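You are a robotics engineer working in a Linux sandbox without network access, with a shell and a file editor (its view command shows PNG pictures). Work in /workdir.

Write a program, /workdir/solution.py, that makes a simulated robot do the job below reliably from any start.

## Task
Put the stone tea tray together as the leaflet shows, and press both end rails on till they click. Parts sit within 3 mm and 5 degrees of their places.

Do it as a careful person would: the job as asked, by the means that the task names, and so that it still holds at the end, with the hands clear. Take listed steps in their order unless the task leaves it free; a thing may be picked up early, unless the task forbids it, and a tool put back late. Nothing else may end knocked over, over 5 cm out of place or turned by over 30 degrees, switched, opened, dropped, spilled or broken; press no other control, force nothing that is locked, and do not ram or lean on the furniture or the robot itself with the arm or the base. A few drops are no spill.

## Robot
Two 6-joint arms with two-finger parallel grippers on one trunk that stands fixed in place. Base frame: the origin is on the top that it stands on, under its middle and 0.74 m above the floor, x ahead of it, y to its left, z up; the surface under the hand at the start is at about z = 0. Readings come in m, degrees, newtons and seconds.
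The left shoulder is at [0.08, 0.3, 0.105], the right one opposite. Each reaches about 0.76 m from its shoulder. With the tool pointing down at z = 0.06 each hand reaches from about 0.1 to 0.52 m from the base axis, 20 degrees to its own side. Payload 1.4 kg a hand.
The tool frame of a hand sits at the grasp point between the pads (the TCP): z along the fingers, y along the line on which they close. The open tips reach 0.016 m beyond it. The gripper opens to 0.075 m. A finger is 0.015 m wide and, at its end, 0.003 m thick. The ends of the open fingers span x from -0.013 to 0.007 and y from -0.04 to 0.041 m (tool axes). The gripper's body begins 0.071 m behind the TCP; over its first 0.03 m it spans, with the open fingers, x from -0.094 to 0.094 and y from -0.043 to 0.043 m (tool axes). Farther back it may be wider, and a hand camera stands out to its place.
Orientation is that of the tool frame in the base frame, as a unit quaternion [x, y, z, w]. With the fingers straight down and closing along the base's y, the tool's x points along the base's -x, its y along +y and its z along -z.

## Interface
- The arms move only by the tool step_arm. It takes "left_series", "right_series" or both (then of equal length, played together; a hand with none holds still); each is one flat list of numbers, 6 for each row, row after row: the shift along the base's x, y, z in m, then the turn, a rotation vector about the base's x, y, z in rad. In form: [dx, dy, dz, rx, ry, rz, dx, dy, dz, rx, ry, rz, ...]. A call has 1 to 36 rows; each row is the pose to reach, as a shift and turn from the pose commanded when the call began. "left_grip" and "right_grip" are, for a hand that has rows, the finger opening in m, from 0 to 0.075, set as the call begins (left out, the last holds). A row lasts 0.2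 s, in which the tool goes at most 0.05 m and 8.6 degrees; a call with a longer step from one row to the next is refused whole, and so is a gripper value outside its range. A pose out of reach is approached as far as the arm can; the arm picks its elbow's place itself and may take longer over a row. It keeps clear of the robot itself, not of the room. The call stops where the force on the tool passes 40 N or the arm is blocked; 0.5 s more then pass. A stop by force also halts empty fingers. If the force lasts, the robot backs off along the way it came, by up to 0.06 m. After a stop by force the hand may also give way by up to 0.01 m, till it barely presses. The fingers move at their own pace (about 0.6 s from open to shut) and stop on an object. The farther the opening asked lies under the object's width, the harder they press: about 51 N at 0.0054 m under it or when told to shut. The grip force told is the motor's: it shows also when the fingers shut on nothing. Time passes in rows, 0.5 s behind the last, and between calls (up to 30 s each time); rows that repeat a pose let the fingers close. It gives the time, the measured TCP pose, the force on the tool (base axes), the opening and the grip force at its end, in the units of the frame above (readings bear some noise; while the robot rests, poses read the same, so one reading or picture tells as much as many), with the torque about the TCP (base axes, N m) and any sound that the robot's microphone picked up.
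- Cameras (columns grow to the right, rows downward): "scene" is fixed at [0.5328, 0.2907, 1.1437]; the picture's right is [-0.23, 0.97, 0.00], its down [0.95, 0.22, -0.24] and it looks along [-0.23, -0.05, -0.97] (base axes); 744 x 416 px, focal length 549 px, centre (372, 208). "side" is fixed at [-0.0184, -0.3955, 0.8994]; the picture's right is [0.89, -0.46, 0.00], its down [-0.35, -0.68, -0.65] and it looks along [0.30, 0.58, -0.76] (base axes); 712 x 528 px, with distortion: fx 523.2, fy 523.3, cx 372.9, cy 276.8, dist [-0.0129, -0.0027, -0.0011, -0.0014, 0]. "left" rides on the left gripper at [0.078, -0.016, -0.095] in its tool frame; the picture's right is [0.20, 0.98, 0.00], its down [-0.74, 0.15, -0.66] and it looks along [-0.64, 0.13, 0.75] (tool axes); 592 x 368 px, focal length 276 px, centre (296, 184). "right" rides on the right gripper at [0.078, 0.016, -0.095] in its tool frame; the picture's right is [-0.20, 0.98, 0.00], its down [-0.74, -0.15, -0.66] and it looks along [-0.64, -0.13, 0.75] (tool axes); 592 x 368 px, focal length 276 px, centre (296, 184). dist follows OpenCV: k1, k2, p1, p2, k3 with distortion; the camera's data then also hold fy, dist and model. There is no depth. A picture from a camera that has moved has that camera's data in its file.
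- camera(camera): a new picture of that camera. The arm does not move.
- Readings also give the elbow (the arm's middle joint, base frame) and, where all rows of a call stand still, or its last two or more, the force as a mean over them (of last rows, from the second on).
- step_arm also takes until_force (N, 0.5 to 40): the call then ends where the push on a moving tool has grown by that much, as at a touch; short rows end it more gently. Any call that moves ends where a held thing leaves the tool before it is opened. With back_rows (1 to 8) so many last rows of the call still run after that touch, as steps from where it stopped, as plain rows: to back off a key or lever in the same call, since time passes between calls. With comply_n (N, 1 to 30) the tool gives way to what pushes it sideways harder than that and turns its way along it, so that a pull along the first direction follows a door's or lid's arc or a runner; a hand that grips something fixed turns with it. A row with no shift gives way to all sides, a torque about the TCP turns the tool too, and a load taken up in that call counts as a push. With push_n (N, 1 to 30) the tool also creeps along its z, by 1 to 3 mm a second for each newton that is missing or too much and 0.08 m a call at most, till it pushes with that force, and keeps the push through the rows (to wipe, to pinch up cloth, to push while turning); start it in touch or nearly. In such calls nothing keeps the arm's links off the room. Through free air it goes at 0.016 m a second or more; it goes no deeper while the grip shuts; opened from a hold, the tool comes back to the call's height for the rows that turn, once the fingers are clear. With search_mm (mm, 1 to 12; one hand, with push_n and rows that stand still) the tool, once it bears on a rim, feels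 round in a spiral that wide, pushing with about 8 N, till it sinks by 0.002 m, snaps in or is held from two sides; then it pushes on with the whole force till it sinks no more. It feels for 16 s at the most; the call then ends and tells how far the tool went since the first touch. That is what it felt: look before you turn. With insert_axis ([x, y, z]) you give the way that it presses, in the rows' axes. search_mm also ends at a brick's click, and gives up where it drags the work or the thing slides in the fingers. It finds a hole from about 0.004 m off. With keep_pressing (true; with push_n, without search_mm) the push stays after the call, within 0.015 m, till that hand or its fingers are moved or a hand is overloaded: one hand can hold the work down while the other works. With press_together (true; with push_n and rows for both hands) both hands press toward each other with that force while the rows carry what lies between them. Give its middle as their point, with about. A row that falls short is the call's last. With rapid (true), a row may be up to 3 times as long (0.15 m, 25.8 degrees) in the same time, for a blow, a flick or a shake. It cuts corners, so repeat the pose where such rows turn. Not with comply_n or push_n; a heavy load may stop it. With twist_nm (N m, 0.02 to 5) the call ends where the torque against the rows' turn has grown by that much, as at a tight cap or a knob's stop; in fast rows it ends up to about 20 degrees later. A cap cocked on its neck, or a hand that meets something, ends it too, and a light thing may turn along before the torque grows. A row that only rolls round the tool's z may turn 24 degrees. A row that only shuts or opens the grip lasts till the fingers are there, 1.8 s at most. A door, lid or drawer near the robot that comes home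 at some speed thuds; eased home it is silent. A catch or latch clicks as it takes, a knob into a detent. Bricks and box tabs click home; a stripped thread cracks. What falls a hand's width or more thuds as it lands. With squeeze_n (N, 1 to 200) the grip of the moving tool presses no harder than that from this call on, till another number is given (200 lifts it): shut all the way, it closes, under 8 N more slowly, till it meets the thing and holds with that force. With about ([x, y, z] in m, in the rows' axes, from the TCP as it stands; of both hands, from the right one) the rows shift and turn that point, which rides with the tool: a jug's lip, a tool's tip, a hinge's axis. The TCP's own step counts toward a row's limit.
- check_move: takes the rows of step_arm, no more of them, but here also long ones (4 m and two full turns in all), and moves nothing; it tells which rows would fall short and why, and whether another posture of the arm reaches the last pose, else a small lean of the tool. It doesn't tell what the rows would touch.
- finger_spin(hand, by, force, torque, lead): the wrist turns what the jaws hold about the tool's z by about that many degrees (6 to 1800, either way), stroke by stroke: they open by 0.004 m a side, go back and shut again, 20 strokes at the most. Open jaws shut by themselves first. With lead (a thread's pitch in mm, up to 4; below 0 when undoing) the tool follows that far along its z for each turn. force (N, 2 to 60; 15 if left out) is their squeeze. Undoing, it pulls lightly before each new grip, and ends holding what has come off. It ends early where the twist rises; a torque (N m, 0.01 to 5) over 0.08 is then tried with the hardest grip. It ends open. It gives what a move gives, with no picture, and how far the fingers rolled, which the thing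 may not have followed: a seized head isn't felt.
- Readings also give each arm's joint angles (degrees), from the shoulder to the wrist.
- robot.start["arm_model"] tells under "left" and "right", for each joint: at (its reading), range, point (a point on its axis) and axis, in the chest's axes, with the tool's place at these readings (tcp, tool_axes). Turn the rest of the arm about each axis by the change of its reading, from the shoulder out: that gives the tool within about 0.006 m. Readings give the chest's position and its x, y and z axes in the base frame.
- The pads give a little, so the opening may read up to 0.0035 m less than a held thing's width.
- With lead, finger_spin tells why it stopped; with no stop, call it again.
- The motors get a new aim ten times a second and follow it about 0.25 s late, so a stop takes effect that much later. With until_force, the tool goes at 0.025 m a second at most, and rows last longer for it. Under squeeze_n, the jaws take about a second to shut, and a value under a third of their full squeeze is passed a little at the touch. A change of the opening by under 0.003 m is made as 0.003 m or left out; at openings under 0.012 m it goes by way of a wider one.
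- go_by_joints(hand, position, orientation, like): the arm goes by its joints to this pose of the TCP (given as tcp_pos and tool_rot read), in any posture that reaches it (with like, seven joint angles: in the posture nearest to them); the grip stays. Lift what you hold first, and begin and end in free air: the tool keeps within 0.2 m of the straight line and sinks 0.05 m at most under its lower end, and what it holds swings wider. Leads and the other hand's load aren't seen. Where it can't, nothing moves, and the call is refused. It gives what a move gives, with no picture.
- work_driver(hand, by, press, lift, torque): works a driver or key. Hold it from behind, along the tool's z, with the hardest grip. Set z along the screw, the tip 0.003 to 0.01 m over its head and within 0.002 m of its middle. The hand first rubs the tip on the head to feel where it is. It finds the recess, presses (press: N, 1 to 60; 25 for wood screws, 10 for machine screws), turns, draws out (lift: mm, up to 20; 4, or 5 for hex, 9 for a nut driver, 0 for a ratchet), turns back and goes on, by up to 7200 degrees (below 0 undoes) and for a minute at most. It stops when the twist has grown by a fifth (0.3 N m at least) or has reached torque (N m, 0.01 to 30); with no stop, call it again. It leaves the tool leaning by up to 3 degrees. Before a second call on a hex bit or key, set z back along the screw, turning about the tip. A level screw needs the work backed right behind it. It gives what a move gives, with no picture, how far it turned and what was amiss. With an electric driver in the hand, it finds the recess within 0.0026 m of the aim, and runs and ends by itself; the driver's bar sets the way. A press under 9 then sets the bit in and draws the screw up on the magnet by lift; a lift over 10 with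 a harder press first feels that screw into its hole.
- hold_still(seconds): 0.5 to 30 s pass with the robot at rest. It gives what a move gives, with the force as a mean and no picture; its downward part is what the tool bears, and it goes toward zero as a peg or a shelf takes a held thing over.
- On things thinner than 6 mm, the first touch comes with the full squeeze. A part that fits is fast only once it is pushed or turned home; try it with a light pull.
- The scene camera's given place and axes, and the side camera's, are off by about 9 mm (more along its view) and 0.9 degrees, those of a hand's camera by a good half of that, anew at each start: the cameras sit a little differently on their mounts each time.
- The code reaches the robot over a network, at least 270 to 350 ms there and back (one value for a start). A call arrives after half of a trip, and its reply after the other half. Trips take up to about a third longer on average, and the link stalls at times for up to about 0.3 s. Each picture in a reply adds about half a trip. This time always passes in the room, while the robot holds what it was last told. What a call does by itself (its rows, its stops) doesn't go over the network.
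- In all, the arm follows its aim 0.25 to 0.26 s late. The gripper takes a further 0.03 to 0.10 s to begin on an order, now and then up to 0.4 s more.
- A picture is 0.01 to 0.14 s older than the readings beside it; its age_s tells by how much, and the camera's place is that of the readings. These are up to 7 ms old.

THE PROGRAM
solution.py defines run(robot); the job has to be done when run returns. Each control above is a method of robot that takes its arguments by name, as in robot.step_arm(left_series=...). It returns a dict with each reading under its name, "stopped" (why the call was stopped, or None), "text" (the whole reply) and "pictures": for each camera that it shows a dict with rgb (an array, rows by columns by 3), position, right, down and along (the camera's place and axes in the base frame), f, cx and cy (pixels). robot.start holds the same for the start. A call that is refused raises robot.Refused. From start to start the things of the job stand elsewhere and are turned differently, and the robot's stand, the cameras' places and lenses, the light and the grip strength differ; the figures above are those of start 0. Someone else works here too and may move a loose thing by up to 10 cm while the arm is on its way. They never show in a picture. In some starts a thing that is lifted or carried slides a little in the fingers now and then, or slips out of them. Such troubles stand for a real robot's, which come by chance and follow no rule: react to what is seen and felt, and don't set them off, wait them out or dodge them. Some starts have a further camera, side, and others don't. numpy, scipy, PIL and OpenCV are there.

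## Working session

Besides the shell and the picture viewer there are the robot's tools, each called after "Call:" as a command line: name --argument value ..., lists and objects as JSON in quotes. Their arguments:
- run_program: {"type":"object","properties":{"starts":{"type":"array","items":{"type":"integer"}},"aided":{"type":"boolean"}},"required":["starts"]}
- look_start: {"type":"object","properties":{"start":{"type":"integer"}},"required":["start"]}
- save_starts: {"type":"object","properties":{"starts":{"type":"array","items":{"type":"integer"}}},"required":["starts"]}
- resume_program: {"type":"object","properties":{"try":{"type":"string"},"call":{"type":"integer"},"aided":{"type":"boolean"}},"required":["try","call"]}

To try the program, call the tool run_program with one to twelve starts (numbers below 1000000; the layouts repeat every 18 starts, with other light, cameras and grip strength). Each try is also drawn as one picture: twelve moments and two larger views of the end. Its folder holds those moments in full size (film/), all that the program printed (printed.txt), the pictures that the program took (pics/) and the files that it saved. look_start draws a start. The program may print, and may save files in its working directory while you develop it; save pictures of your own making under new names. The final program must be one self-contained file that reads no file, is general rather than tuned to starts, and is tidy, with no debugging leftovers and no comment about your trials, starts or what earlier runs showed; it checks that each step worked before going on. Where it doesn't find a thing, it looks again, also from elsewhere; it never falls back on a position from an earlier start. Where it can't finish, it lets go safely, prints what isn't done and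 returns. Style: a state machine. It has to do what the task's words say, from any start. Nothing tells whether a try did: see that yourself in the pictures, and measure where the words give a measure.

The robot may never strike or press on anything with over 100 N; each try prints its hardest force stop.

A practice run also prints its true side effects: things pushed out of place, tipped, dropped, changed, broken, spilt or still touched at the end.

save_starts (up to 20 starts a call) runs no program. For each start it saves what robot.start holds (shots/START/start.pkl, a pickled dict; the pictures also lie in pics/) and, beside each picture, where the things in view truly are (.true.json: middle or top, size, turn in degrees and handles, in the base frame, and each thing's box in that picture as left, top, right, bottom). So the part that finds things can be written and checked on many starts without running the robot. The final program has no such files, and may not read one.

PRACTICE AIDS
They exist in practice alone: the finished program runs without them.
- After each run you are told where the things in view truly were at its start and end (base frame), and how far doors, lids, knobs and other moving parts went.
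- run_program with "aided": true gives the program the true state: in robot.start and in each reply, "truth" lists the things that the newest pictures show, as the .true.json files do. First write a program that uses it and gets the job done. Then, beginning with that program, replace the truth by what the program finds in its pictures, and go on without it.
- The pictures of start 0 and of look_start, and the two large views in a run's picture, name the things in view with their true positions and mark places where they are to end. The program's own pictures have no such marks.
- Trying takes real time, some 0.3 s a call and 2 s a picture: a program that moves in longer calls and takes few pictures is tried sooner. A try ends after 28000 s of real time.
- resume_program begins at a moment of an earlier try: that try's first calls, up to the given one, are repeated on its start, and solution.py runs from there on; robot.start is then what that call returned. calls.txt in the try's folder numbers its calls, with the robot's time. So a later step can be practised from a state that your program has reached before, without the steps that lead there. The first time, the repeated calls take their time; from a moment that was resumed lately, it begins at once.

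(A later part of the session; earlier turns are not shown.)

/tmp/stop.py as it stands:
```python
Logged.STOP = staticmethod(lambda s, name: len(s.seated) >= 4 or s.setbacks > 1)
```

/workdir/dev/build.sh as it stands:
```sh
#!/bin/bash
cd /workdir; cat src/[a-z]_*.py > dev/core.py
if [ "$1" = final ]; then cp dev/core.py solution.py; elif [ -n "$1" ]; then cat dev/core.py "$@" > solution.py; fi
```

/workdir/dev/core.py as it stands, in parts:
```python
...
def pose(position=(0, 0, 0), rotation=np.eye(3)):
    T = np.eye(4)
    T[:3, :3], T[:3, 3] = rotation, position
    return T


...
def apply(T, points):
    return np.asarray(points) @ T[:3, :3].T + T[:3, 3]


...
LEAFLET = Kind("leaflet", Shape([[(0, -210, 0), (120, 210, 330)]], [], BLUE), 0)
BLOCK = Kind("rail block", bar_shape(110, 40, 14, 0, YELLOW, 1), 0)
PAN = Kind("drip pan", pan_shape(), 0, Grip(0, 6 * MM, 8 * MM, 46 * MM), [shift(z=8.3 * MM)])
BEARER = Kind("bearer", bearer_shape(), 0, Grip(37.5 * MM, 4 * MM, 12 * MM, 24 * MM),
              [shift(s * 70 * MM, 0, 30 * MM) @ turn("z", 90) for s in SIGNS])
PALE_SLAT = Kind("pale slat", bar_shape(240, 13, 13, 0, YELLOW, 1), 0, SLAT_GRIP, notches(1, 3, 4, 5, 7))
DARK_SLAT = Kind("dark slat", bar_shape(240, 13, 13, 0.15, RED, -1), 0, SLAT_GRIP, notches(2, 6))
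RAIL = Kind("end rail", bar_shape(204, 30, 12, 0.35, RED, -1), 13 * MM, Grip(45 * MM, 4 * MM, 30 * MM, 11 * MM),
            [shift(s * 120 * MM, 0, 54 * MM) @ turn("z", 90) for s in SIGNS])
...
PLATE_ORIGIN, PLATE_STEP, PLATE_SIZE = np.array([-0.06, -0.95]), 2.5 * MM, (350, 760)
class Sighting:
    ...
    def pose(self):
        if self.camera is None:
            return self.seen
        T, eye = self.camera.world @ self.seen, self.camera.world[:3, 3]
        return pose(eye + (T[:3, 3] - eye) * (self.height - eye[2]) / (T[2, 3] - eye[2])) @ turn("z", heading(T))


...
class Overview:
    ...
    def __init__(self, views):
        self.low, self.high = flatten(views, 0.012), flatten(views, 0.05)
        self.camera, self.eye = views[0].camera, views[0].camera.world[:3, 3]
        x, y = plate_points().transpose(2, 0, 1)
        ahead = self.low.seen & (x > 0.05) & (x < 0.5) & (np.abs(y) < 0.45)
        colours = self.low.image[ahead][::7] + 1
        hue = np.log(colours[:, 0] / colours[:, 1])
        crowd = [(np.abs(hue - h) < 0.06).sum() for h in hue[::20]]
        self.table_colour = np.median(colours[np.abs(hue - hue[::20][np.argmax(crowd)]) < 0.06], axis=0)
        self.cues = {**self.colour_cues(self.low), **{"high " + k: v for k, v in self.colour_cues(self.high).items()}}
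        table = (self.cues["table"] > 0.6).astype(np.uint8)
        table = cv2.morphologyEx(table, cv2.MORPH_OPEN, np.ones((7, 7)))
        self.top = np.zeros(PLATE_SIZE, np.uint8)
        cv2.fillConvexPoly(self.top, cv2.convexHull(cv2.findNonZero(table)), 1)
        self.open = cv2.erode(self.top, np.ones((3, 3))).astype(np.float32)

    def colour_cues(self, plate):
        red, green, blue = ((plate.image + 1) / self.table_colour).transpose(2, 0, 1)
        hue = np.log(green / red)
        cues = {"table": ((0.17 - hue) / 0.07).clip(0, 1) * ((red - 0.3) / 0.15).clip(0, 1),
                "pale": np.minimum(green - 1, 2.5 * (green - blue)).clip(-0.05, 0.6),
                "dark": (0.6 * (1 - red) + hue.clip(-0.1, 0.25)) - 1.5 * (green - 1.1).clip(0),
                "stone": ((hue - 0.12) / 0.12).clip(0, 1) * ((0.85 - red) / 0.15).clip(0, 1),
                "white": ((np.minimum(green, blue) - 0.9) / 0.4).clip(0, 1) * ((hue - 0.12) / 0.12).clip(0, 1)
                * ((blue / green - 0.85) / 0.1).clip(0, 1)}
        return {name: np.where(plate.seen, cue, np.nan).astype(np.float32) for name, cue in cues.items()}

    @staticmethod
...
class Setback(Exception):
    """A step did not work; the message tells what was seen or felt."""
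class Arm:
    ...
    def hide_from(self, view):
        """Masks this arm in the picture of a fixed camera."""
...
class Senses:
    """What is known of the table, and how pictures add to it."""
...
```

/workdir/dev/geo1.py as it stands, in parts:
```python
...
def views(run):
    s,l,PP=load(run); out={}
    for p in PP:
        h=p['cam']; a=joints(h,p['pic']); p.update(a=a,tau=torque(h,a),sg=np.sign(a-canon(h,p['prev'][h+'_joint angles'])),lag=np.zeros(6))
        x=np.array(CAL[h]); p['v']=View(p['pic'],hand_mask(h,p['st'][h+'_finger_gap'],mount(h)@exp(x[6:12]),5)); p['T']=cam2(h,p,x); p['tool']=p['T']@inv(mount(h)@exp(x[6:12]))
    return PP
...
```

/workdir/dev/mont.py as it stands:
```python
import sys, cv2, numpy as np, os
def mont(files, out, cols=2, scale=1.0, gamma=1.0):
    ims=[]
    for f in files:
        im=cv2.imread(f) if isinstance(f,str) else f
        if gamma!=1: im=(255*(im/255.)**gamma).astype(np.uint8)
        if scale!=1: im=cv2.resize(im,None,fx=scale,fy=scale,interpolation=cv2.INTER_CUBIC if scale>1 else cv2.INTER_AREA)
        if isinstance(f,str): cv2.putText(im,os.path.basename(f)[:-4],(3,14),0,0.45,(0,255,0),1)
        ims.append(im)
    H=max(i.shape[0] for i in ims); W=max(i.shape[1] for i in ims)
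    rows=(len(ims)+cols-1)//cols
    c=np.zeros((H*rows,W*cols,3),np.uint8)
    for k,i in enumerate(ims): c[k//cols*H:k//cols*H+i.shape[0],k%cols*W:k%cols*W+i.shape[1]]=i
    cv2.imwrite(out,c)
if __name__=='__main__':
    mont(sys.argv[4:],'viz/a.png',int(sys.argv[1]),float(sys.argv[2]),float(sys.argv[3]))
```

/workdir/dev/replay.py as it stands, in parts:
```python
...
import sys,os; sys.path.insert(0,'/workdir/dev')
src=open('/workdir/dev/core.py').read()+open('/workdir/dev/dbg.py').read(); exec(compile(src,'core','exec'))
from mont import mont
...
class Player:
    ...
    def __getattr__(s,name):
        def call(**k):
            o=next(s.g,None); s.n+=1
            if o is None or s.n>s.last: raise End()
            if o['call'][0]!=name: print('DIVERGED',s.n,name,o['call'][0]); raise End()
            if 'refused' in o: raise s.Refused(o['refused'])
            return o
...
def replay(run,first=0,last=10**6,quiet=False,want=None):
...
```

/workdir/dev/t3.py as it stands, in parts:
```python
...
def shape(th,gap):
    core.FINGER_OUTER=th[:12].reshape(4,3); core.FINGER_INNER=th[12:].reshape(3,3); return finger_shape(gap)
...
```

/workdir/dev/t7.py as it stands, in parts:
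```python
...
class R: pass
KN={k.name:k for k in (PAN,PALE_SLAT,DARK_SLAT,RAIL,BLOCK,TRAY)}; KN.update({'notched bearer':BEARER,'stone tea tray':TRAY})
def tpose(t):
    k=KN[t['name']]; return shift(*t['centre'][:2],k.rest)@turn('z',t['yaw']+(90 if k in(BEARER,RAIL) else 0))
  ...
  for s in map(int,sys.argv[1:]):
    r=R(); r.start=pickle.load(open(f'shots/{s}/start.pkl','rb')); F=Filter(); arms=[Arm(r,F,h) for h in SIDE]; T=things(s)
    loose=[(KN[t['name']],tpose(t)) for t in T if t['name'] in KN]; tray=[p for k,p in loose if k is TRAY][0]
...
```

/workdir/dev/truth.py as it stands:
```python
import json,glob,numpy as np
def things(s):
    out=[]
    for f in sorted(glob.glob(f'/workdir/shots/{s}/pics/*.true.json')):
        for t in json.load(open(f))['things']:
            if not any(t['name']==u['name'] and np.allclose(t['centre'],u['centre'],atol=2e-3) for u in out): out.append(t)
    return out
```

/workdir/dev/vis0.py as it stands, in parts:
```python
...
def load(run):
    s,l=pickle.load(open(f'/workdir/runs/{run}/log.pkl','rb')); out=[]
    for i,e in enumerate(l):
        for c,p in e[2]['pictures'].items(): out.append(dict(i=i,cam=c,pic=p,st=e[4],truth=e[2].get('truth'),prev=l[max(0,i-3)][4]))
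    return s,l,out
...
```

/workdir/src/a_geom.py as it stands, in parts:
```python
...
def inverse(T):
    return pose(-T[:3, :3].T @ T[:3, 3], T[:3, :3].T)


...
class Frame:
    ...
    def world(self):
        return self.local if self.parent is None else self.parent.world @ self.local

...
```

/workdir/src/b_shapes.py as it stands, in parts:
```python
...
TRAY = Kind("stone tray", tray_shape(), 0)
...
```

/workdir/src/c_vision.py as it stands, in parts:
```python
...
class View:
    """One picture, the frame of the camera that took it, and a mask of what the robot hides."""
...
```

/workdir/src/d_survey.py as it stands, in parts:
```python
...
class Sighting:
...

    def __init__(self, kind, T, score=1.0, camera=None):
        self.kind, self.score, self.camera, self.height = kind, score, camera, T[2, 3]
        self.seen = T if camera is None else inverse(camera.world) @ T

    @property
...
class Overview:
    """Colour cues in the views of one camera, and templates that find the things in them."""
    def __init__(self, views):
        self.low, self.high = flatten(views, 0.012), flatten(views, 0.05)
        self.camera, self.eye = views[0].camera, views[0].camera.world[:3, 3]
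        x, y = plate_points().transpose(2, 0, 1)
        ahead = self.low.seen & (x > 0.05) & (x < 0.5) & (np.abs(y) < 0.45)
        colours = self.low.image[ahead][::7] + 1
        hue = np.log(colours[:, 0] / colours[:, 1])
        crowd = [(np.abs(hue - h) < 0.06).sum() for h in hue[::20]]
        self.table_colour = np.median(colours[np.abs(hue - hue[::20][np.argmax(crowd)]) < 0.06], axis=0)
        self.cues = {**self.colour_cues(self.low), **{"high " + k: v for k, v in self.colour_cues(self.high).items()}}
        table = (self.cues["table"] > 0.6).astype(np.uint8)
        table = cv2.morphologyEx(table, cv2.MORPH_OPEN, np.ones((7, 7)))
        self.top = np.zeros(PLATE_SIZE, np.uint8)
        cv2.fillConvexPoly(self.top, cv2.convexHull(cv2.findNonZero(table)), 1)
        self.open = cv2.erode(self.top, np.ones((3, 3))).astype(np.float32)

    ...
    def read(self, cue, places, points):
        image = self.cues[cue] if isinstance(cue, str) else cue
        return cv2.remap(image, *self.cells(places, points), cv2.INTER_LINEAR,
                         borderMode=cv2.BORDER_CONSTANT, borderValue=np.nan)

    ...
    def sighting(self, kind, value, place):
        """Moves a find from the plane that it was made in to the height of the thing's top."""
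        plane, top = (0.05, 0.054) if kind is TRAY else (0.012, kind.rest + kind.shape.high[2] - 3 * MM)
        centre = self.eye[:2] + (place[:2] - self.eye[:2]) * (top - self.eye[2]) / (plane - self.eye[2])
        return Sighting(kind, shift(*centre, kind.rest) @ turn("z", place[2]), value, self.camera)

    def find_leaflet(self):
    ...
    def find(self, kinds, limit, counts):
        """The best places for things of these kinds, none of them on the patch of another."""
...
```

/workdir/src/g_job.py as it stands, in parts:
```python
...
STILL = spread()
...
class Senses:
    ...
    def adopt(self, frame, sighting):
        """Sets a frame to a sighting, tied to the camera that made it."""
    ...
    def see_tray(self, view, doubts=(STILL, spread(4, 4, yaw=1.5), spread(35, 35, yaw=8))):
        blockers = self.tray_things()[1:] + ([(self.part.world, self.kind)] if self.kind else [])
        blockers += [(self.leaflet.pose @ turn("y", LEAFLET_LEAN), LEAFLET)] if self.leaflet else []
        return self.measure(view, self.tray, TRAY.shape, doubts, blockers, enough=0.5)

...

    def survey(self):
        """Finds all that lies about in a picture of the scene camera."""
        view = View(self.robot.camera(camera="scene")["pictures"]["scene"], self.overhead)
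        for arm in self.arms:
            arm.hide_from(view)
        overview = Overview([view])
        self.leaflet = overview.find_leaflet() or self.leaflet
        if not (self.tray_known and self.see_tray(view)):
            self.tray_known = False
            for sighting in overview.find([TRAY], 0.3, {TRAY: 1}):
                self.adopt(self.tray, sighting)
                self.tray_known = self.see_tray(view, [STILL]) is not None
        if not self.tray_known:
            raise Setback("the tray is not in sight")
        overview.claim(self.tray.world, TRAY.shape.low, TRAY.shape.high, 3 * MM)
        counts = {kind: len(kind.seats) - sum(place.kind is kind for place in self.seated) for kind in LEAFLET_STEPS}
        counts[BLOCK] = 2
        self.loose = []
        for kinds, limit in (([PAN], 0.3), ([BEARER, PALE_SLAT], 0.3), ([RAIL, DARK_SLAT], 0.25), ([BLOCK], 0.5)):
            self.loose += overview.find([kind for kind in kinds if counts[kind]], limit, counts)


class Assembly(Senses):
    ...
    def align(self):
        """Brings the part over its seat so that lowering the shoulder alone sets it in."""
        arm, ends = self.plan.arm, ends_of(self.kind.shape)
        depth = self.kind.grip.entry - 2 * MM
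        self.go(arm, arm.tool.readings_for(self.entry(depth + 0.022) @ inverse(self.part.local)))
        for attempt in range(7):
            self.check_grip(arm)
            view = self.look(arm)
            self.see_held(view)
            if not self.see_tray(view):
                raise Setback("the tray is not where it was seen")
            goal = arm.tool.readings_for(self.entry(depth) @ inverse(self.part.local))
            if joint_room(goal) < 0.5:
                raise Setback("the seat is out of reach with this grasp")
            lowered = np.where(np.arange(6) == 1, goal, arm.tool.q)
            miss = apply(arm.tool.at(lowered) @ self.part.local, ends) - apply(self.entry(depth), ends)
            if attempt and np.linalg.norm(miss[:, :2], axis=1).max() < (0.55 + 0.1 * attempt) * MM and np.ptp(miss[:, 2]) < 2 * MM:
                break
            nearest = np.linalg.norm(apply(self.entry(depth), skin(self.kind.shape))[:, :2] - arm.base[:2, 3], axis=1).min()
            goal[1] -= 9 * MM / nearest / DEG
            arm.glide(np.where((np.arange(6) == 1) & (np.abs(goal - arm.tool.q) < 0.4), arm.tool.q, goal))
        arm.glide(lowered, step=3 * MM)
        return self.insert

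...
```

```bash
cd /workdir; cut -c1-260 runs/011_start2/log.txt; head -32 runs/011_start5/log.txt | cut -c1-220
```

```text
0 0 TAKE_STOCK
7 18     stone tray OK q0.94/0.9/354 [ 1.4  1.4  9.1 -1.   0.  -0.1] true-est [ 2.  -5.7  1.   0.9]
7 18    survey leaflet drip(354,484,3|130) pale(328,35,176|99) pale(330,-9,176|99) pale(278,-211,177|99) bear(348,620,173|99) pale(416,-158,170|99) pale(352,-56,0|99) bear(461,713,38|99) end (303,17,0|99) dark(319,-294,173|96) dark(361,-90,178|94) end (164,36,
7 18 CHOOSE
7 18 CALIBRATE
9 27     stone tray OK q0.92/0.9/270 [-10.7  -7.5   4.2  -1.    2.   -1.6] true-est [-0.5 -4.6  1.   0.9]
11 34     stone tray OK q0.88/0.8/184 [-0.5 -1.5  0.  -0.4  0.2 -0.3] true-est [-0.1 -5.1  1.   0.7]
14 44     stone tray OK q0.91/0.9/146 [ 1.2  1.5 -0.2  0.3 -0.2 -0. ] true-est [ 0.7 -5.   1.   0.6]
16 49     stone tray OK q0.88/0.8/303 [-0.6 -1.8  1.2 -0.5  0.  -0.1] true-est [ 0.5 -4.4  1.   0.5]
18 55     stone tray OK q0.85/0.8/307 [-0.1 -0.  -0.1  0.  -0.1 -0. ] true-est [ 0.8 -4.6  0.9  0.5]
20 60     stone tray OK q0.87/0.9/171 [ 0.4  0.6 -0.6  0.  -0.   0.1] true-est [ 0.6 -4.9  0.9  0.5]
23 69     stone tray OK q0.92/0.9/185 [ 0.1  0.  -0.1  0.  -0.  -0. ] true-est [ 0.6 -4.9  0.9  0.5]
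23 69 CHOOSE
23 69    plan drip pan left cost 0.3  lean 0 roll 0 at [353. 485.]
23 69 APPROACH
25 75     drip pan OK q0.72/0.7/78 q0.88/0.9/81 [-23.5   6.    3.5   0.2  -0.1   0.2] true-est [ 6.6 -1.5 -0.8 -0.5]
27 80     drip pan OK q0.82/0.7/75 q0.82/0.8/75 [ 0.3 -0.9 -0.4 -0.2 -0.1 -0.2] true-est [ 5.7  1.2 -0.8  0. ]
29 82     drip pan OK q0.84/1.0/77 q0.82/1.0/78 [-0.4  0.6 -0.2  0.1  0.   0.1] true-est [ 7.1  1.3 -0.7 -0.1]
31 85     drip pan OK q0.71/1.0/73 q0.71/1.0/72 [-0.1  0.2 -0.5  0.   0.  -0. ] true-est [ 7.4  1.4 -0.7 -0.1]
31 85 GRASP
33 89 ALIGN
35 96     drip pan OK q0.82/0.9/51 q0.82/0.9/51 q0.83/0.9/51 [ 0.2  0.1 -0.2 -0.3 -0.3  0.1] true-est [-2.   6.6  1.7  0.2]
35 96     stone tray FAIL none none none [ 0. -0. -0. -0. -0. -0.] true-est [ 4.  -6.3  1.6  0.8]
35 96 SETBACK the tray is not where it was seen
35 96 RECOVER
37 101 ALIGN
39 103     drip pan OK q0.82/0.9/51 q0.82/0.9/51 q0.82/0.9/51 [ 0.1  0.   0.  -0.  -0.1  0. ] true-est [-2.   6.4  0.9  0.5]
39 103     stone tray FAIL none none none [ 0.  0. -0. -0.  0.  0.] true-est [ 4.1 -6.3  1.6  0.8]
39 103 SETBACK the tray is not where it was seen
39 103 RECOVER
0 0 TAKE_STOCK
7 18     stone tray OK q0.92/0.9/389 [-0.2 -0.8 -6.9  0.3  0.6 -0.6] true-est [-7.8 10.5  1.   0. ]
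7 18    survey leaflet drip(403,420,0|130) pale(502,-217,5|99) pale(366,-130,5|99) pale(372,10,-1|99) bear(470,568,171|99) pale(369,-274,0|99) pale(400,-53,7|99) bear(246,627,56|98) dark(376,-178,0|93) dark(461,-355,156|
7 18 CHOOSE
7 18 CALIBRATE
9 28     stone tray OK q0.95/0.9/262 [-9.4 15.9  0.3  1.5  0.8 -0.5] true-est [-4.3  6.5  1.  -0. ]
11 34     stone tray OK q0.95/0.9/134 [-0.6 -1.2 -0.1 -0.3  0.2  0.1] true-est [-3.9  5.4  1.  -0.1]
14 46     stone tray OK q0.92/0.9/127 [-0.1 -0.  -0.  -0.1 -0.1 -0.2] true-est [-4.3  5.2  1.  -0.1]
16 52     stone tray OK q0.89/0.9/215 [-1.9 -0.9  0.7 -0.2 -0.1 -0.2] true-est [-4.5  6.6  1.   0. ]
18 59     stone tray OK q0.89/0.9/305 [-0.3  0.7 -0.1  0.  -0.2  0. ] true-est [-4.6  5.9  1.   0. ]
20 64     stone tray OK q0.93/0.9/273 [-0.   0.  -0.3  0.1  0.   0.1] true-est [-4.4  6.   1.   0.1]
22 69     stone tray OK q0.86/0.9/91 [ 0.   0.5 -0.6  0.1 -0.  -0. ] true-est [-3.9  5.7  1.   0.1]
22 69 CHOOSE
22 69    plan drip pan left cost 0.2  lean 0 roll 0 at [399. 416.]
22 69 APPROACH
24 76     drip pan FAIL q0.49/0.7/96 q0.61/0.6/88 [ 0.  0. -0. -0. -0.  0.] true-est [-1.1 11.5 -0.   0.4]
24 76 SETBACK the drip pan is not where it was seen
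24 76 RECOVER
24 76 TAKE_STOCK
26 83     stone tray OK q0.92/0.9/389 [-0.1  0.   0.2  0.1  0.1 -0. ] true-est [-4.8  6.2  1.   0. ]
26 83    survey leaflet drip(403,431,0|130) pale(366,-125,5|99) pale(503,-211,5|99) pale(373,17,-2|99) pale(372,-269,0|99) bear(472,580,171|99) pale(398,-44,5|99) bear(249,644,57|98) dark(461,-349,155|93) dark(377,-172,0
26 83 CHOOSE
26 83    plan drip pan left cost 0.2  lean 0 roll 0 at [404. 431.]
26 83 APPROACH
28 92     drip pan OK q0.83/0.8/100 q0.84/0.8/100 [-2.2  1.7  1.6  0.2  0.2  0.9] true-est [-4.  -4.8 -0.4 -0.6]
30 95     drip pan OK q0.91/0.9/77 q0.91/0.9/78 [-0.7  0.6 -0.1 -0.1 -0.  -0. ] true-est [-4.1 -6.2 -0.4 -0.6]
32 99     drip pan OK q0.87/1.0/73 [-0.8  0.6  0.1  0.1  0.   0. ] true-est [-3.9 -7.1 -0.4 -0.6]
32 99 GRASP
34 103 ALIGN
36 109     drip pan OK q0.92/1.0/51 [-0.2  0.   0.2  0.1 -0.2 -0.1] true-est [ 8.7 -7.4  2.  -0.3]
36 109     stone tray FAIL none none none [-0.  0. -0.  0.  0.  0.] true-est [-6.6  7.   1.3 -0.1]
36 109 SETBACK the tray is not where it was seen
```

```bash
cd /workdir; python3 - <<'E'
p='src/d_survey.py'; s=open(p).read()
s=s.replace('''    def __init__(self, kind, T, score=1.0, camera=None):
        self.kind, self.score, self.camera, self.height = kind, score, camera, T[2, 3]
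        self.seen = T if camera is None else inverse(camera.world) @ T
''','''    def __init__(self, kind, T, score=1.0, camera=None, to_camera=np.eye(4)):
        self.kind, self.score, self.camera = kind, score, camera
        self.seen, self.height = to_camera @ T, T[2, 3]
''')
s=s.replace('''        self.camera, self.eye = views[0].camera, views[0].camera.world[:3, 3]
''','''        self.source, self.eye = (views[0].camera, inverse(views[0].camera.world)), views[0].camera.world[:3, 3]
''').replace("value, self.camera)","value, *self.source)")
open(p,'w').write(s)
p='src/g_job.py'; s=open(p).read()
s=s.replace('''    def survey(self):
        """Finds all that lies about in a picture of the scene camera."""
        view = View(self.robot.camera(camera="scene")["pictures"]["scene"], self.overhead)
        for arm in self.arms:
            arm.hide_from(view)
        overview = Overview([view])
        self.leaflet = overview.find_leaflet() or self.leaflet
        if not (self.tray_known and self.see_tray(view)):
            self.tray_known = False
            for sighting in overview.find([TRAY], 0.3, {TRAY: 1}):
                self.adopt(self.tray, sighting)
                self.tray_known = self.see_tray(view, [STILL]) is not None
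        if not self.tray_known:
            raise Setback("the tray is not in sight")
''','''    def look_from_above(self):
        view = View(self.robot.camera(camera="scene")["pictures"]["scene"], self.overhead)
        for arm in self.arms:
            arm.hide_from(view)
        return view

    def survey(self):
        """Finds all that lies about in a picture of the scene camera."""
        view = self.look_from_above()
        if not (self.tray_known and self.see_tray(view)):
            self.tray_known = False
            for sighting in Overview([view]).find([TRAY], 0.3, {TRAY: 1}):
                self.adopt(self.tray, sighting)
                self.tray_known = self.see_tray(view, [STILL]) is not None
        if not self.tray_known:
            raise Setback("the tray is not in sight")
        overview = Overview([view])
        self.leaflet = overview.find_leaflet() or self.leaflet
''')
s=s.replace('''            if not self.see_tray(view):
                raise Setback("the tray is not where it was seen")
''','''            if not (self.see_tray(view) or attempt or self.see_tray(self.look_from_above())):
                raise Setback("the tray is not where it was seen")
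''')
open(p,'w').write(s)
E
dev/build.sh dev/dbg.py /tmp/stop.py; python3 dev/replay.py 011_start5 9,24,28,30,32,36
```

```text
Traceback (most recent call last):
  File "/workdir/dev/replay.py", line 44, in <module>
    A,shots=replay(sys.argv[1],a,b,bool(want),want); ims=[]
            ~~~~~~^^^^^^^^^^^^^^^^^^^^^^^^^^^^^^^^^
  File "/workdir/dev/replay.py", line 38, in replay
    try: A.run()
         ~~~~~^^
  File "core", line 1238, in run
  File "core", line 1556, in f
  File "core", line 1369, in approach
  File "core", line 1181, in look
  File "core", line 894, in look
KeyError: 'left'
```

View /workdir/viz/a.png

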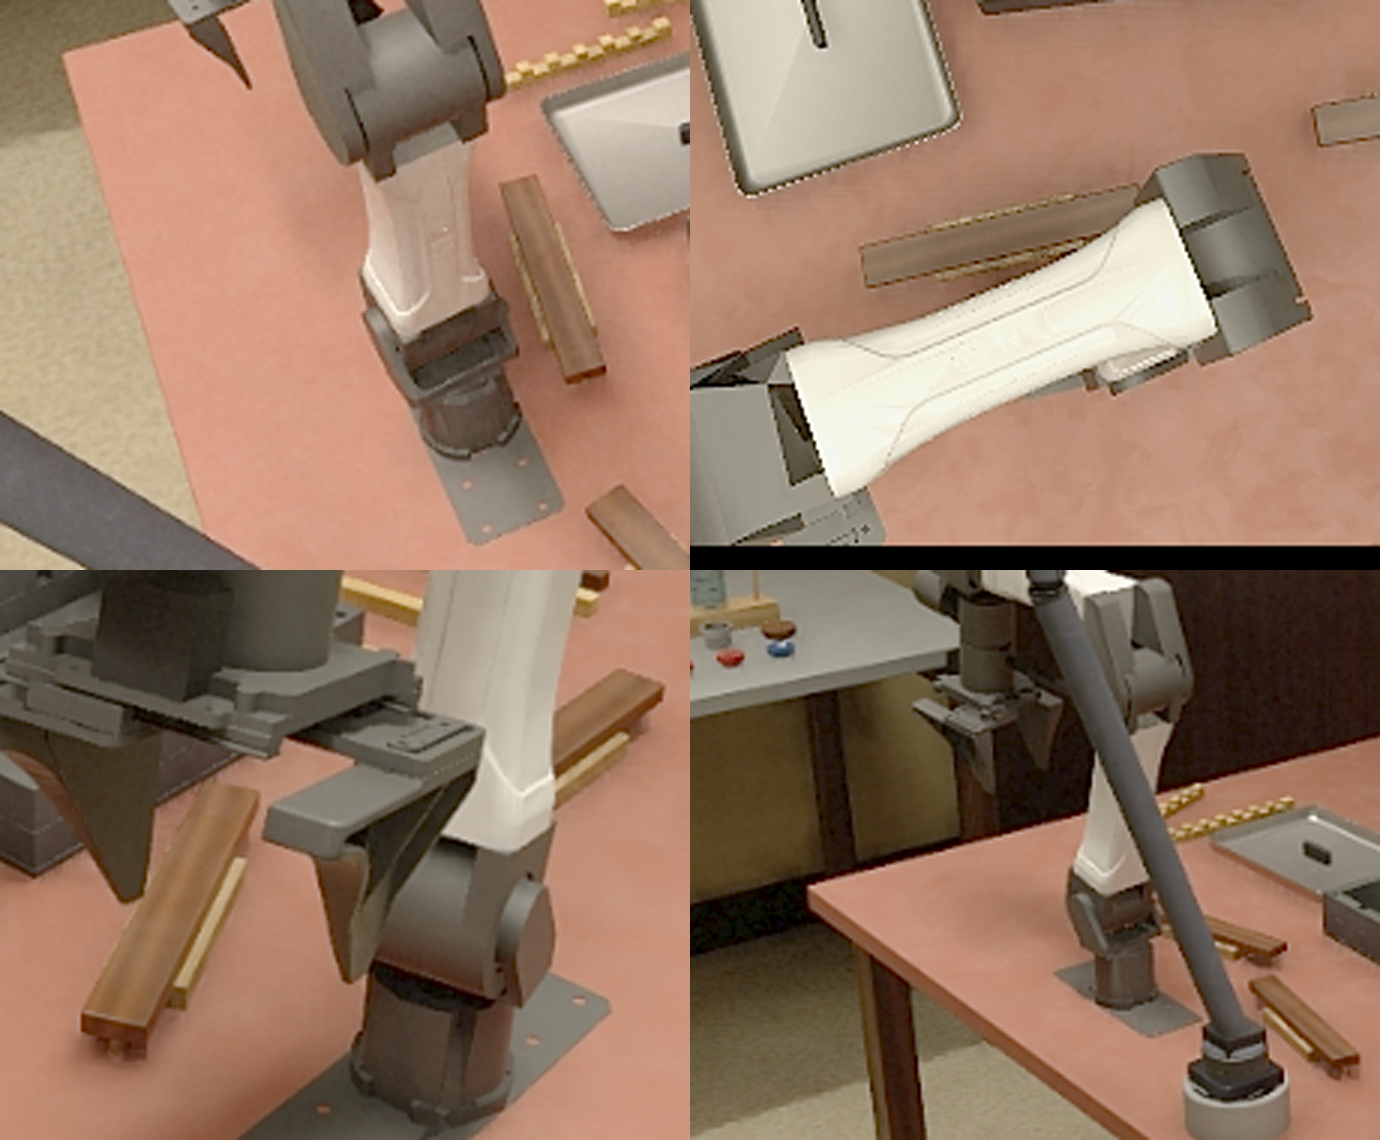

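```bash
cd /workdir; python3 - <<'E'
p='dev/replay.py'; s=open(p).read()
s=s.replace("src=open('/workdir/dev/core.py').read()+open('/workdir/dev/dbg.py').read(); exec","src=open(f'/workdir/runs/{sys.argv[1]}/solution.py').read() if __name__=='__main__' and not os.environ.get('NEW') else open('/workdir/dev/core.py').read()+open('/workdir/dev/dbg.py').read()\nexec")
s=s.replace("if o['call'][0]!=name:","if o['call'][0]!=name or o['call'][1].get('camera')!=k.get('camera'):")
open(p,'w').write(s)
E
rm viz/a.png
```

```text
(no output)
```

Call:
run_program --starts '[2,5]' --aided true

```text
start 2: the program ran to its end; ended at 224 s after 98 calls; force stops 0; side effects: none; picture: runs/012_start2/film.png
truly, at the start (base frame, m): stone tea tray middle [0.389, 0.217, 0.027], turned -97.0 degrees; drip pan middle [0.336, 0.488, 0.01], turned 4.0 degrees; notched bearer middle [0.332, 0.621, 0.01], turned -95.0 degrees; notched bearer middle [0.44, 0.713, 0.01], turned -53.0 degrees; pale slat middle [0.315, -0.002, 0.007], turned -3.0 degrees; dark slat middle [0.346, -0.086, 0.007], turned -1.0 degrees; pale slat middle [0.311, 0.041, 0.007], turned -3.0 degrees; pale slat middle [0.265, -0.204, 0.007], turned -2.0 degrees; pale slat middle [0.336, -0.048, 0.007], turned 0.0 degrees; dark slat middle [0.303, -0.287, 0.007], turned 174.0 degrees; pale slat middle [0.4, -0.149, 0.007], turned -10.0 degrees; end rail middle [0.14, 0.384, 0.015], turned -2.0 degrees; end rail middle [0.15, 0.044, 0.015], turned -5.0 degrees; tea tray leaflet middle [0.643, 0.259, 0.133], turned -92.0 degrees; rail block middle [0.14, 0.384, 0.007], turned -92.0 degrees; yellow tea caddy middle [0.32, -0.62, 0.017], turned -90.0 degrees
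truly, at the end (base frame, m): stone tea tray middle [0.389, 0.217, 0.027], turned -97.0 degrees; drip pan middle [0.387, 0.215, 0.018], turned -97.0 degrees; notched bearer middle [0.398, 0.286, 0.04], turned -97.0 degrees; notched bearer middle [0.38, 0.147, 0.04], turned -97.0 degrees; pale slat middle [0.315, -0.002, 0.007], turned -3.0 degrees; dark slat middle [0.346, -0.086, 0.007], turned -1.0 degrees; pale slat middle [0.311, 0.041, 0.007], turned -3.0 degrees; pale slat middle [0.265, -0.204, 0.007], turned -2.0 degrees; pale slat middle [0.336, -0.048, 0.007], turned 0.0 degrees; dark slat middle [0.303, -0.287, 0.007], turned 174.0 degrees; pale slat middle [0.4, -0.149, 0.007], turned -10.0 degrees; end rail middle [0.14, 0.384, 0.015], turned -2.0 degrees; end rail middle [0.15, 0.044, 0.015], turned -5.0 degrees; rail block middle [0.14, 0.384, 0.007], turned -92.0 degrees; green tea caddy middle [0.22, -0.62, 0.017], turned -90.0 degrees; yellow tea caddy middle [0.32, -0.62, 0.017], turned -90.0 degrees
choose: neither hand can bring the pale slat to the tray
choose: neither hand can bring the pale slat to the tray

start 5: the program ran to its end; ended at 278 s after 130 calls; force stops 0; side effects: none; picture: runs/012_start5/film.png
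truly, at the start (base frame, m): stone tea tray middle [0.387, 0.176, 0.027], turned -90.0 degrees; drip pan middle [0.398, 0.428, 0.01], turned 0.0 degrees; notched bearer middle [0.469, 0.573, 0.01], turned -99.0 degrees; notched bearer middle [0.244, 0.636, 0.01], turned 148.0 degrees; pale slat middle [0.39, -0.051, 0.007], turned 5.0 degrees; dark slat middle [0.452, -0.356, 0.007], turned 156.0 degrees; pale slat middle [0.365, 0.012, 0.007], turned -2.0 degrees; pale slat middle [0.364, -0.274, 0.007], turned -1.0 degrees; pale slat middle [0.356, -0.13, 0.007], turned 6.0 degrees; dark slat middle [0.37, -0.177, 0.007], turned 0.0 degrees; pale slat middle [0.495, -0.218, 0.007], turned -174.0 degrees; end rail middle [0.206, 0.297, 0.015], turned 24.0 degrees; end rail middle [0.154, 0.055, 0.015], turned 0.0 degrees; rail block middle [0.206, 0.297, 0.007], turned -66.0 degrees; tea tray leaflet middle [0.64, 0.297, 0.133], turned -88.0 degrees; rail block middle [0.154, 0.055, 0.007], turned -90.0 degrees
truly, at the end (base frame, m): stone tea tray middle [0.387, 0.176, 0.027], turned -90.0 degrees; drip pan middle [0.385, 0.173, 0.018], turned -90.0 degrees; notched bearer middle [0.386, 0.105, 0.04], turned -91.0 degrees; notched bearer middle [0.387, 0.246, 0.04], turned 90.0 degrees; pale slat middle [0.39, -0.051, 0.007], turned 5.0 degrees; dark slat middle [0.452, -0.356, 0.007], turned 156.0 degrees; pale slat middle [0.461, 0.175, 0.048], turned -90.0 degrees; pale slat middle [0.364, -0.274, 0.007], turned -1.0 degrees; pale slat middle [0.356, -0.13, 0.007], turned 6.0 degrees; dark slat middle [0.37, -0.177, 0.007], turned 0.0 degrees; pale slat middle [0.495, -0.218, 0.007], turned -174.0 degrees; end rail middle [0.206, 0.297, 0.015], turned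 24.0 degrees; end rail middle [0.154, 0.055, 0.015], turned 0.0 degrees; tea tray leaflet middle [0.64, 0.297, 0.133], turned -88.0 degrees; rail block middle [0.206, 0.297, 0.007], turned -66.0 degrees; rail block middle [0.154, 0.055, 0.007], turned -90.0 degrees
```

```bash
cd /workdir; sed -n '14,200p' runs/012_start5/log.txt | cut -c1-200 | grep -v '^[0-9]* [0-9]* [A-Z_]*$'; grep survey runs/012_start2/log.txt
```

```text
22 70    plan drip pan left cost 0.2  lean 0 roll 0 at [403. 432.]
24 77     drip pan OK q0.86/0.8/98 q0.86/0.8/98 [-2.   1.4  1.3  0.1  0.2  0.5] true-est [-3.4 -4.8 -0.3 -0.5]
26 80     drip pan OK q0.90/0.8/78 q0.90/0.8/78 [-0.6  0.2  0.3  0.  -0.1  0. ] true-est [-2.7 -5.6 -0.4 -0.5]
28 84     drip pan OK q0.89/1.0/73 [-0.2  0.2  0.1  0.  -0.1 -0. ] true-est [-2.6 -5.7 -0.4 -0.5]
32 95     drip pan OK q0.90/1.0/52 [-0.1  0.   0.2  0.  -0.3 -0.1] true-est [ 8.1 -5.5  1.2 -0.2]
32 95     stone tray FAIL none none none [-0.  0. -0.  0. -0.  0.] true-est [-5.3  5.4  1.3  0. ]
33 95     stone tray OK q0.92/0.9/174 [-0.   0.   0.2  0.   0.   0. ] true-est [-5.7  5.4  1.3  0. ]
35 98     drip pan OK q0.93/1.0/52 [-0. -0.  0.  0. -0. -0.] true-est [ 9.3 -6.1  2.9 -1.1]
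35 98     stone tray FAIL none none none [ 0.  0. -0. -0.  0. -0.] true-est [-5.7  5.4  1.3  0. ]
37 101     drip pan OK q0.93/1.0/52 [-0. -0.  0.  0. -0. -0.] true-est [ 8.7 -6.5  3.2 -1.1]
37 101     stone tray FAIL none none none [-0. -0.  0. -0.  0. -0.] true-est [-5.7  5.4  1.3  0. ]
39 103     drip pan OK q0.92/1.0/52 [ 0. -0. -0. -0. -0. -0.] true-est [ 8.4 -6.4  3.2 -0.9]
39 103     stone tray FAIL none none none [ 0.  0.  0. -0.  0.  0.] true-est [-5.7  5.4  1.3  0. ]
41 105     drip pan OK q0.92/1.0/52 [ 0. -0. -0. -0. -0. -0.] true-est [ 8.  -5.7  3.4 -1. ]
41 105     stone tray FAIL none none none [ 0. -0. -0.  0. -0. -0.] true-est [-5.7  5.4  1.3  0. ]
43 108     drip pan OK q0.84/1.0/52 q0.91/1.0/52 q0.91/1.0/52 [ 0. -0. -0. -0.  0. -0.] true-est [ 7.5 -5.6  3.7 -0.9]
43 108     stone tray OK q0.96/-/16 [ 0.1 -0.2 -0.  -0.  -0.   0. ] true-est [-5.7  5.4  1.3  0. ]
45 110     drip pan OK q0.91/1.0/52 [-0. -0.  0. -0. -0. -0.] true-est [ 7.8 -5.8  3.5 -0.9]
45 110     stone tray FAIL none none none [ 0. -0.  0.  0. -0.  0.] true-est [-5.7  5.4  1.3  0. ]
48 119    height 0.2 force [0.4, -1.0, 3.6]
48 119    height 0.2 force [0.4, -1.0, 3.6]
53 128     stone tray OK q0.94/0.9/131 [ 1.2  0.9 -0.3  0.2 -0.1  0.1] true-est [-5.8  5.4  1.2 -0. ]
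53 128     drip pan OK q0.83/0.5/69 q0.98/1.0/70 [ 1.8 -1.  -0.6 -0.3  0.8  0.1] true-est [ 7.  -6.4  0.6 -0.2]
53 128    plan bearer left cost 0.0  lean 0 roll 0 at [248. 646.]
56 137     bearer OK q0.92/0.9/246 [-4.7 -0.4 -0.3  0.1 -0.   1.2] true-est [-5.7 -1.1  1.3 -0.5]
58 140     bearer OK q0.89/0.9/178 q0.89/0.9/178 [-0.2 -0.8 -0.4  0.  -0.1 -0.2] true-est [-1.4 -0.8  1.4 -0.3]
60 144     bearer OK q0.74/0.8/171 q0.77/0.8/168 [ 0.2  1.  -0.3 -0.1 -0.1  0.1] true-est [-0.3 -2.3  1.5 -0.3]
64 154     bearer OK q0.85/0.8/77 q0.86/0.8/77 q0.86/0.8/77 [ 0.  -0.   0.1 -0.1  0.1 -0.2] true-est [-0.4 -1.5  3.9 -0.7]
64 154     stone tray OK q0.97/1.0/138 [-0.8  0.7 -0.1  0.1  0.  -0.2] true-est [-1.6  1.   1.2  0.1]
66 157     bearer OK q0.87/0.8/77 q0.87/0.8/77 q0.87/0.8/77 [-0.  -0.   0.  -0.1  0.  -0. ] true-est [-2.1 -2.1  4.7 -0.6]
66 157     stone tray OK q0.97/0.9/139 [-0.1 -0.4  0.  -0.1 -0.  -0.1] true-est [-1.8  1.   1.2  0.1]
68 160     bearer OK q0.88/0.9/77 q0.88/0.9/77 q0.88/0.9/77 [-0. -0.  0. -0. -0. -0.] true-est [-0.9 -2.8  4.6 -0. ]
68 160     stone tray OK q0.98/1.0/133 [-0.   0.2  0.   0.   0.  -0. ] true-est [-1.7  1.   1.2  0.1]
70 166    height -0.7 force [0.7, -0.5, 2.5]
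70 166    height -0.7 force [0.7, -0.5, 2.5]
75 174     stone tray OK q0.96/1.0/251 [-0.9  0.3  0.2  0.   0.1 -0. ] true-est [-1.5  0.8  1.1  0.1]
75 174     bearer OK q0.90/0.9/216 q0.89/0.9/216 [-0.6  0.1 -0.3 -0.1 -0.   0. ] true-est [-0.3 -1.6  1.7  0. ]
75 174    plan bearer left cost 1.4  lean 8 roll 0 at [467. 577.]
77 180     bearer OK q0.92/0.9/240 [ 1.5  1.5 -0.1 -0.1 -0.  -0.1] true-est [-3.5  1.9  1.3 -0.7]
79 183     bearer OK q0.87/0.9/181 q0.87/0.9/181 [-0.9 -0.6 -0.7  0.   0.2 -0. ] true-est [-3.4  2.5  1.6 -0.7]
81 186     bearer OK q0.89/0.9/176 q0.90/0.9/176 [-0.5  1.1 -0.1  0.1  0.  -0.1] true-est [-3.4  2.3  1.6 -0.7]
83 188     bearer OK q0.86/0.9/212 q0.86/0.9/212 [ 0.5 -0.9  0.  -0.  -0.   0.1] true-est [-3.6  3.   1.6 -0.7]
85 191     bearer OK q0.79/0.8/194 q0.82/0.8/192 [-0.  -0.4  0.3 -0.   0.1  0.1] true-est [-3.4  3.   1.6 -0.7]
89 203     bearer OK q0.87/0.8/76 q0.88/0.8/76 q0.88/0.8/76 [-0.  -0.   0.1  0.   0.1  0.1] true-est [ 1.9  2.1  3.9 -0.8]
89 203     stone tray OK q0.92/0.9/187 [ 0.1 -0.8  0.3 -0.1 -0.  -0. ] true-est [-1.5  0.6  1.1 -0. ]
91 206     bearer OK q0.85/0.8/76 q0.84/0.8/76 q0.84/0.8/76 [-0. -0.  0.  0.  0.  0.] true-est [2.7 2.2 3.6 0. ]
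91 206     stone tray OK q0.94/0.9/177 [ 0.4 -0.3 -0.1  0.  -0.   0.1] true-est [-1.4  0.5  1.1 -0. ]
93 208     bearer OK q0.84/0.8/76 q0.84/0.8/76 q0.84/0.8/76 [-0. -0.  0. -0.  0. -0.] true-est [2.5 2.5 3.5 0. ]
93 208     stone tray OK q0.93/0.9/181 [ 0.1 -0.1 -0.1  0.   0.   0. ] true-est [-1.3  0.5  1.1 -0. ]
95 211     bearer OK q0.85/0.8/76 q0.85/0.8/76 q0.85/0.8/76 [-0.  0.  0.  0.  0. -0.] true-est [ 2.   1.6  3.9 -0. ]
95 211     stone tray OK q0.94/0.9/180 [-0.1  0.2  0.   0.   0.   0. ] true-est [-1.4  0.5  1.1 -0. ]
97 217    height -0.2 force [-0.3, 0.0, 0.4]
97 217    height -0.2 force [-0.3, 0.0, 0.4]
102 225     stone tray OK q0.95/0.9/270 [ 0.5  0.3 -0.4  0.1 -0.   0.1] true-est [-1.3  0.5  1.1 -0. ]
102 225     bearer OK q0.92/0.9/215 [-0.4  0.3 -0.2 -0.2 -0.  -0.1] true-est [ 0.9  2.   1.4 -0.9]
102 225    plan pale slat left cost 0.9  lean 0 roll 0 at [368.  15.]
104 230     pale slat OK q0.85/0.9/105 q0.85/0.9/105 [-1.7 -1.5 -0.5  0.   0.   0.3] true-est [-1.1 -1.3  0.1 -0.8]
106 234     pale slat OK q0.79/0.8/75 q0.76/0.8/76 [ 0.5  1.  -0.2  0.  -0.   0.2] true-est [-1.5 -1.8  0.2 -0.9]
108 237     pale slat OK q0.72/0.8/57 q0.72/0.8/55 [-0.   0.  -0.2  0.  -0.  -0. ] true-est [-1.5 -1.7  0.2 -0.9]
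110 240     pale slat OK q0.68/-/63 q0.69/-/63 [-0.   0.3 -0.3  0.   0.   0. ] true-est [-1.6 -1.7  0.3 -0.9]
112 242     pale slat OK q0.63/-/65 q0.62/-/65 [-0.1  0.3 -0.2  0.   0.  -0. ] true-est [-1.6 -1.7  0.3 -0.9]
114 245     pale slat OK q0.68/-/65 q0.67/-/65 [-0.1  0.3 -0.2  0.   0.   0. ] true-est [-1.6 -1.6  0.4 -0.9]
119 258     pale slat OK q0.99/-/23 [-0.   0.2  0.   0.   0.  -0.1] true-est [ 2.1 -1.2  1.4 -0.8]
119 258     stone tray OK q0.93/0.9/83 [ 0.4 -0.   0.5 -0.  -0.   0. ] true-est [-0.6  0.8  0.7 -0. ]
121 260     pale slat OK q0.98/-/23 [ 0.   0.  -0.   0.1 -0.   0. ] true-est [ 1.6 -1.8  1.3 -0.2]
121 260     stone tray OK q0.91/0.9/82 q0.91/0.9/82 q0.91/0.9/82 [-0.   0.2  0.1  0.   0.   0. ] true-est [-0.6  0.8  0.7 -0. ]
123 263     pale slat OK q0.94/-/23 [-0.  0. -0.  0. -0.  0.] true-est [ 1.6 -1.4  2.3 -1. ]
123 263     stone tray OK q0.91/0.9/82 [ 0.1 -0.1 -0.1  0.  -0.  -0. ] true-est [-0.6  0.8  0.7 -0. ]
125 268    height -1.1 force [1.5, 0.2, 2.8]
125 268    height -1.1 force [1.5, 0.2, 2.8]
130 277     stone tray OK q0.95/0.9/211 [-0.1  0.4 -0.1  0.  -0.  -0.1] true-est [-0.5  0.7  0.7 -0. ]
130 277     pale slat OK q0.98/1.0/94 [-0.3 -0.9 -0.3  0.2 -0.   0.1] true-est [ 2.  -0.9  0.1 -0.1]
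7 18    survey leaflet drip(330,486,3|130) pale(328,-50,0|99) pale(307,-3,176|99) pale(308,39,176|99) pale(257,-204,177|99) bear(327,621,174|99) pale(389,-150,169|99) bear(441,715,38|99) end (290,22,-6|99) end (304,-25,176|99) dark(296,-285,173|97) dark(340,-84,178|96)
98 224    survey leaflet pale(308,39,176|99) pale(260,-206,177|99) pale(396,-149,170|99) pale(333,-50,1|99) pale(312,-1,177|99) end (285,22,0|99) dark(342,-83,-1|97) dark(300,-285,173|96) end (145,41,83|90)
```

```bash
cd /workdir; cat > dev/t6.py <<'E'
from t1 import *
from truth import things
from t7 import tpose,KN,R
KINDS=(TRAY,PAN,BEARER,PALE_SLAT,DARK_SLAT,RAIL,BLOCK)
def setup(s):
    r=R(); r.start=d=pickle.load(open(f'shots/{s}/start.pkl','rb')); r.camera=lambda camera:d
    return Senses(r)
def show(o,S,cue=None):
    im=np.ascontiguousarray((255*(o.low.image[...,::-1].clip(0,255)/255)**.7).astype('u1'))
    if cue: im=cv2.cvtColor((np.nan_to_num(o.cues[cue],nan=-.05)*500+60).clip(0,255).astype('u1'),cv2.COLOR_GRAY2BGR)
    def px(P): return np.ascontiguousarray(((P[:,:2]-PLATE_ORIGIN)/PLATE_STEP)[:,::-1].round().astype(np.int32))
    for s in S:
        if s.kind is LEAFLET: cv2.polylines(im,[px(apply(s.pose,[(0,-.21,0),(0,.21,0)]))],False,(0,255,0),1); continue
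        l,h=s.kind.shape.low-.004,s.kind.shape.high+.004; P=px(apply(s.pose,[(l[0],l[1],0),(h[0],l[1],0),(h[0],h[1],0),(l[0],h[1],0)]))
        cv2.polylines(im,[P],True,[(255,255,0),(255,0,255),(0,0,255),(0,255,0),(255,0,0),(0,255,255),(255,255,255)][KINDS.index(s.kind)],1)
    return np.ascontiguousarray(im[20:300,70:730][::-1,::-1])
import core
class O2(Overview):
    def __init__(s,*a,**k): super().__init__(*a,**k); core.LASTO=s
core.Overview=O2
if __name__=='__main__':
  ims=[]; cue=os.environ.get('CUE') if (os:=__import__('os')) else None
  for s in map(int,sys.argv[1:]):
    A=setup(s); t0=time.time()
    try: A.survey()
    except Setback as e: print(s,e); continue
    t0=time.time()-t0; tr=[(KN[t['name']],tpose(t)) for t in things(s) if t['name'] in KN]; txt=''
    tt=[p for k,p in tr if k is TRAY][0]; off=A.tray.world[:2,3]-tt[:2,3]
    for k in KINDS[1:]:
        txt+=' '+k.name[:4]+':'
        for x in A.loose:
            if x.kind is k:
                e=min([np.linalg.norm(x.pose[:2,3]-off-p[:2,3]) for u,p in tr if u is k]+[1])
                txt+=' %d'%(x.score*100)+('!%d'%(e*1e3) if e>.018 else '')
    print(s,'%.0fs'%t0,'L' if A.leaflet else 'NOLEAF',txt); im=show(core.LASTO,A.loose+[A.leaflet]*bool(A.leaflet),cue); cv2.putText(im,str(s),(3,14),0,.5,(0,255,255),1); ims.append(im)
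  mont(ims[:15],'viz/a.png',2 if len(ims)<9 else 3)
E
python3 - <<'E'
p='/workdir/src/d_survey.py'; s=open(p).read()
s=s.replace('''        self.open = cv2.erode(self.top, np.ones((3, 3))).astype(np.float32)
''','''        self.open = cv2.erode(self.top, np.ones((3, 3))).astype(np.float32)
        for name in ("pale", "dark"):
            self.cues[name] = self.above_table(self.cues[name])

    def above_table(self, cue):
        """What a cue has beyond the bare table round about, whose light and shadows vary."""
        bare = (self.cues["table"] > 0.9) & (self.cues["pale"] < 0.1)
        for _ in range(3):
            weight = cv2.GaussianBlur(bare.astype(np.float32), (0, 0), 10) + 1e-6
            level = cv2.GaussianBlur(np.where(bare, cue, 0), (0, 0), 10) / weight
            bare &= cue < level + 0.05
        return (cue - level).clip(-0.02)
''')
open(p,'w').write(s)
E
dev/build.sh; CUE=dark python3 dev/t6.py 0 2 4 6 7 13 21 28
```

```text
0 3s L  drip: 129 bear: 99 99 pale: 99 99 99 99 99 dark: 95 94 end : 51 36!137 rail:
2 4s NOLEAF  drip: 130 bear: 99 98 pale: 99 99 99 99 99 dark: 96 82!248 end : 76!346 62!50 rail:
4 3s L  drip: 56 bear: 99 99 pale: 99 99 99 dark: 94 75!616 end : 62!66 52 rail: 99
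6 2s L  drip: 130 bear: 97 92!580 pale: 74 74 71 dark: 64 62!796 end : 79 56!118 rail:
7 3s L  drip: 68 bear: pale: 99 99 99 99 99 dark: 91 75!260 end : 73 55!452 rail:
13 5s NOLEAF  drip: 109 bear: 99 98 pale: 99 99 99 99 97 dark: 92 87 end : 91 64!312 rail: 84!926 53!744
21 3s NOLEAF  drip: 68 bear: 99 99 pale: 99 99 99 98 87 dark: 96 91 end : 57 54!210 rail: 99
28 3s L  drip: 74 bear: 99 99 pale: 99 99 98 98 58 dark: 97!393 91 end : 87 48!328 rail:
```

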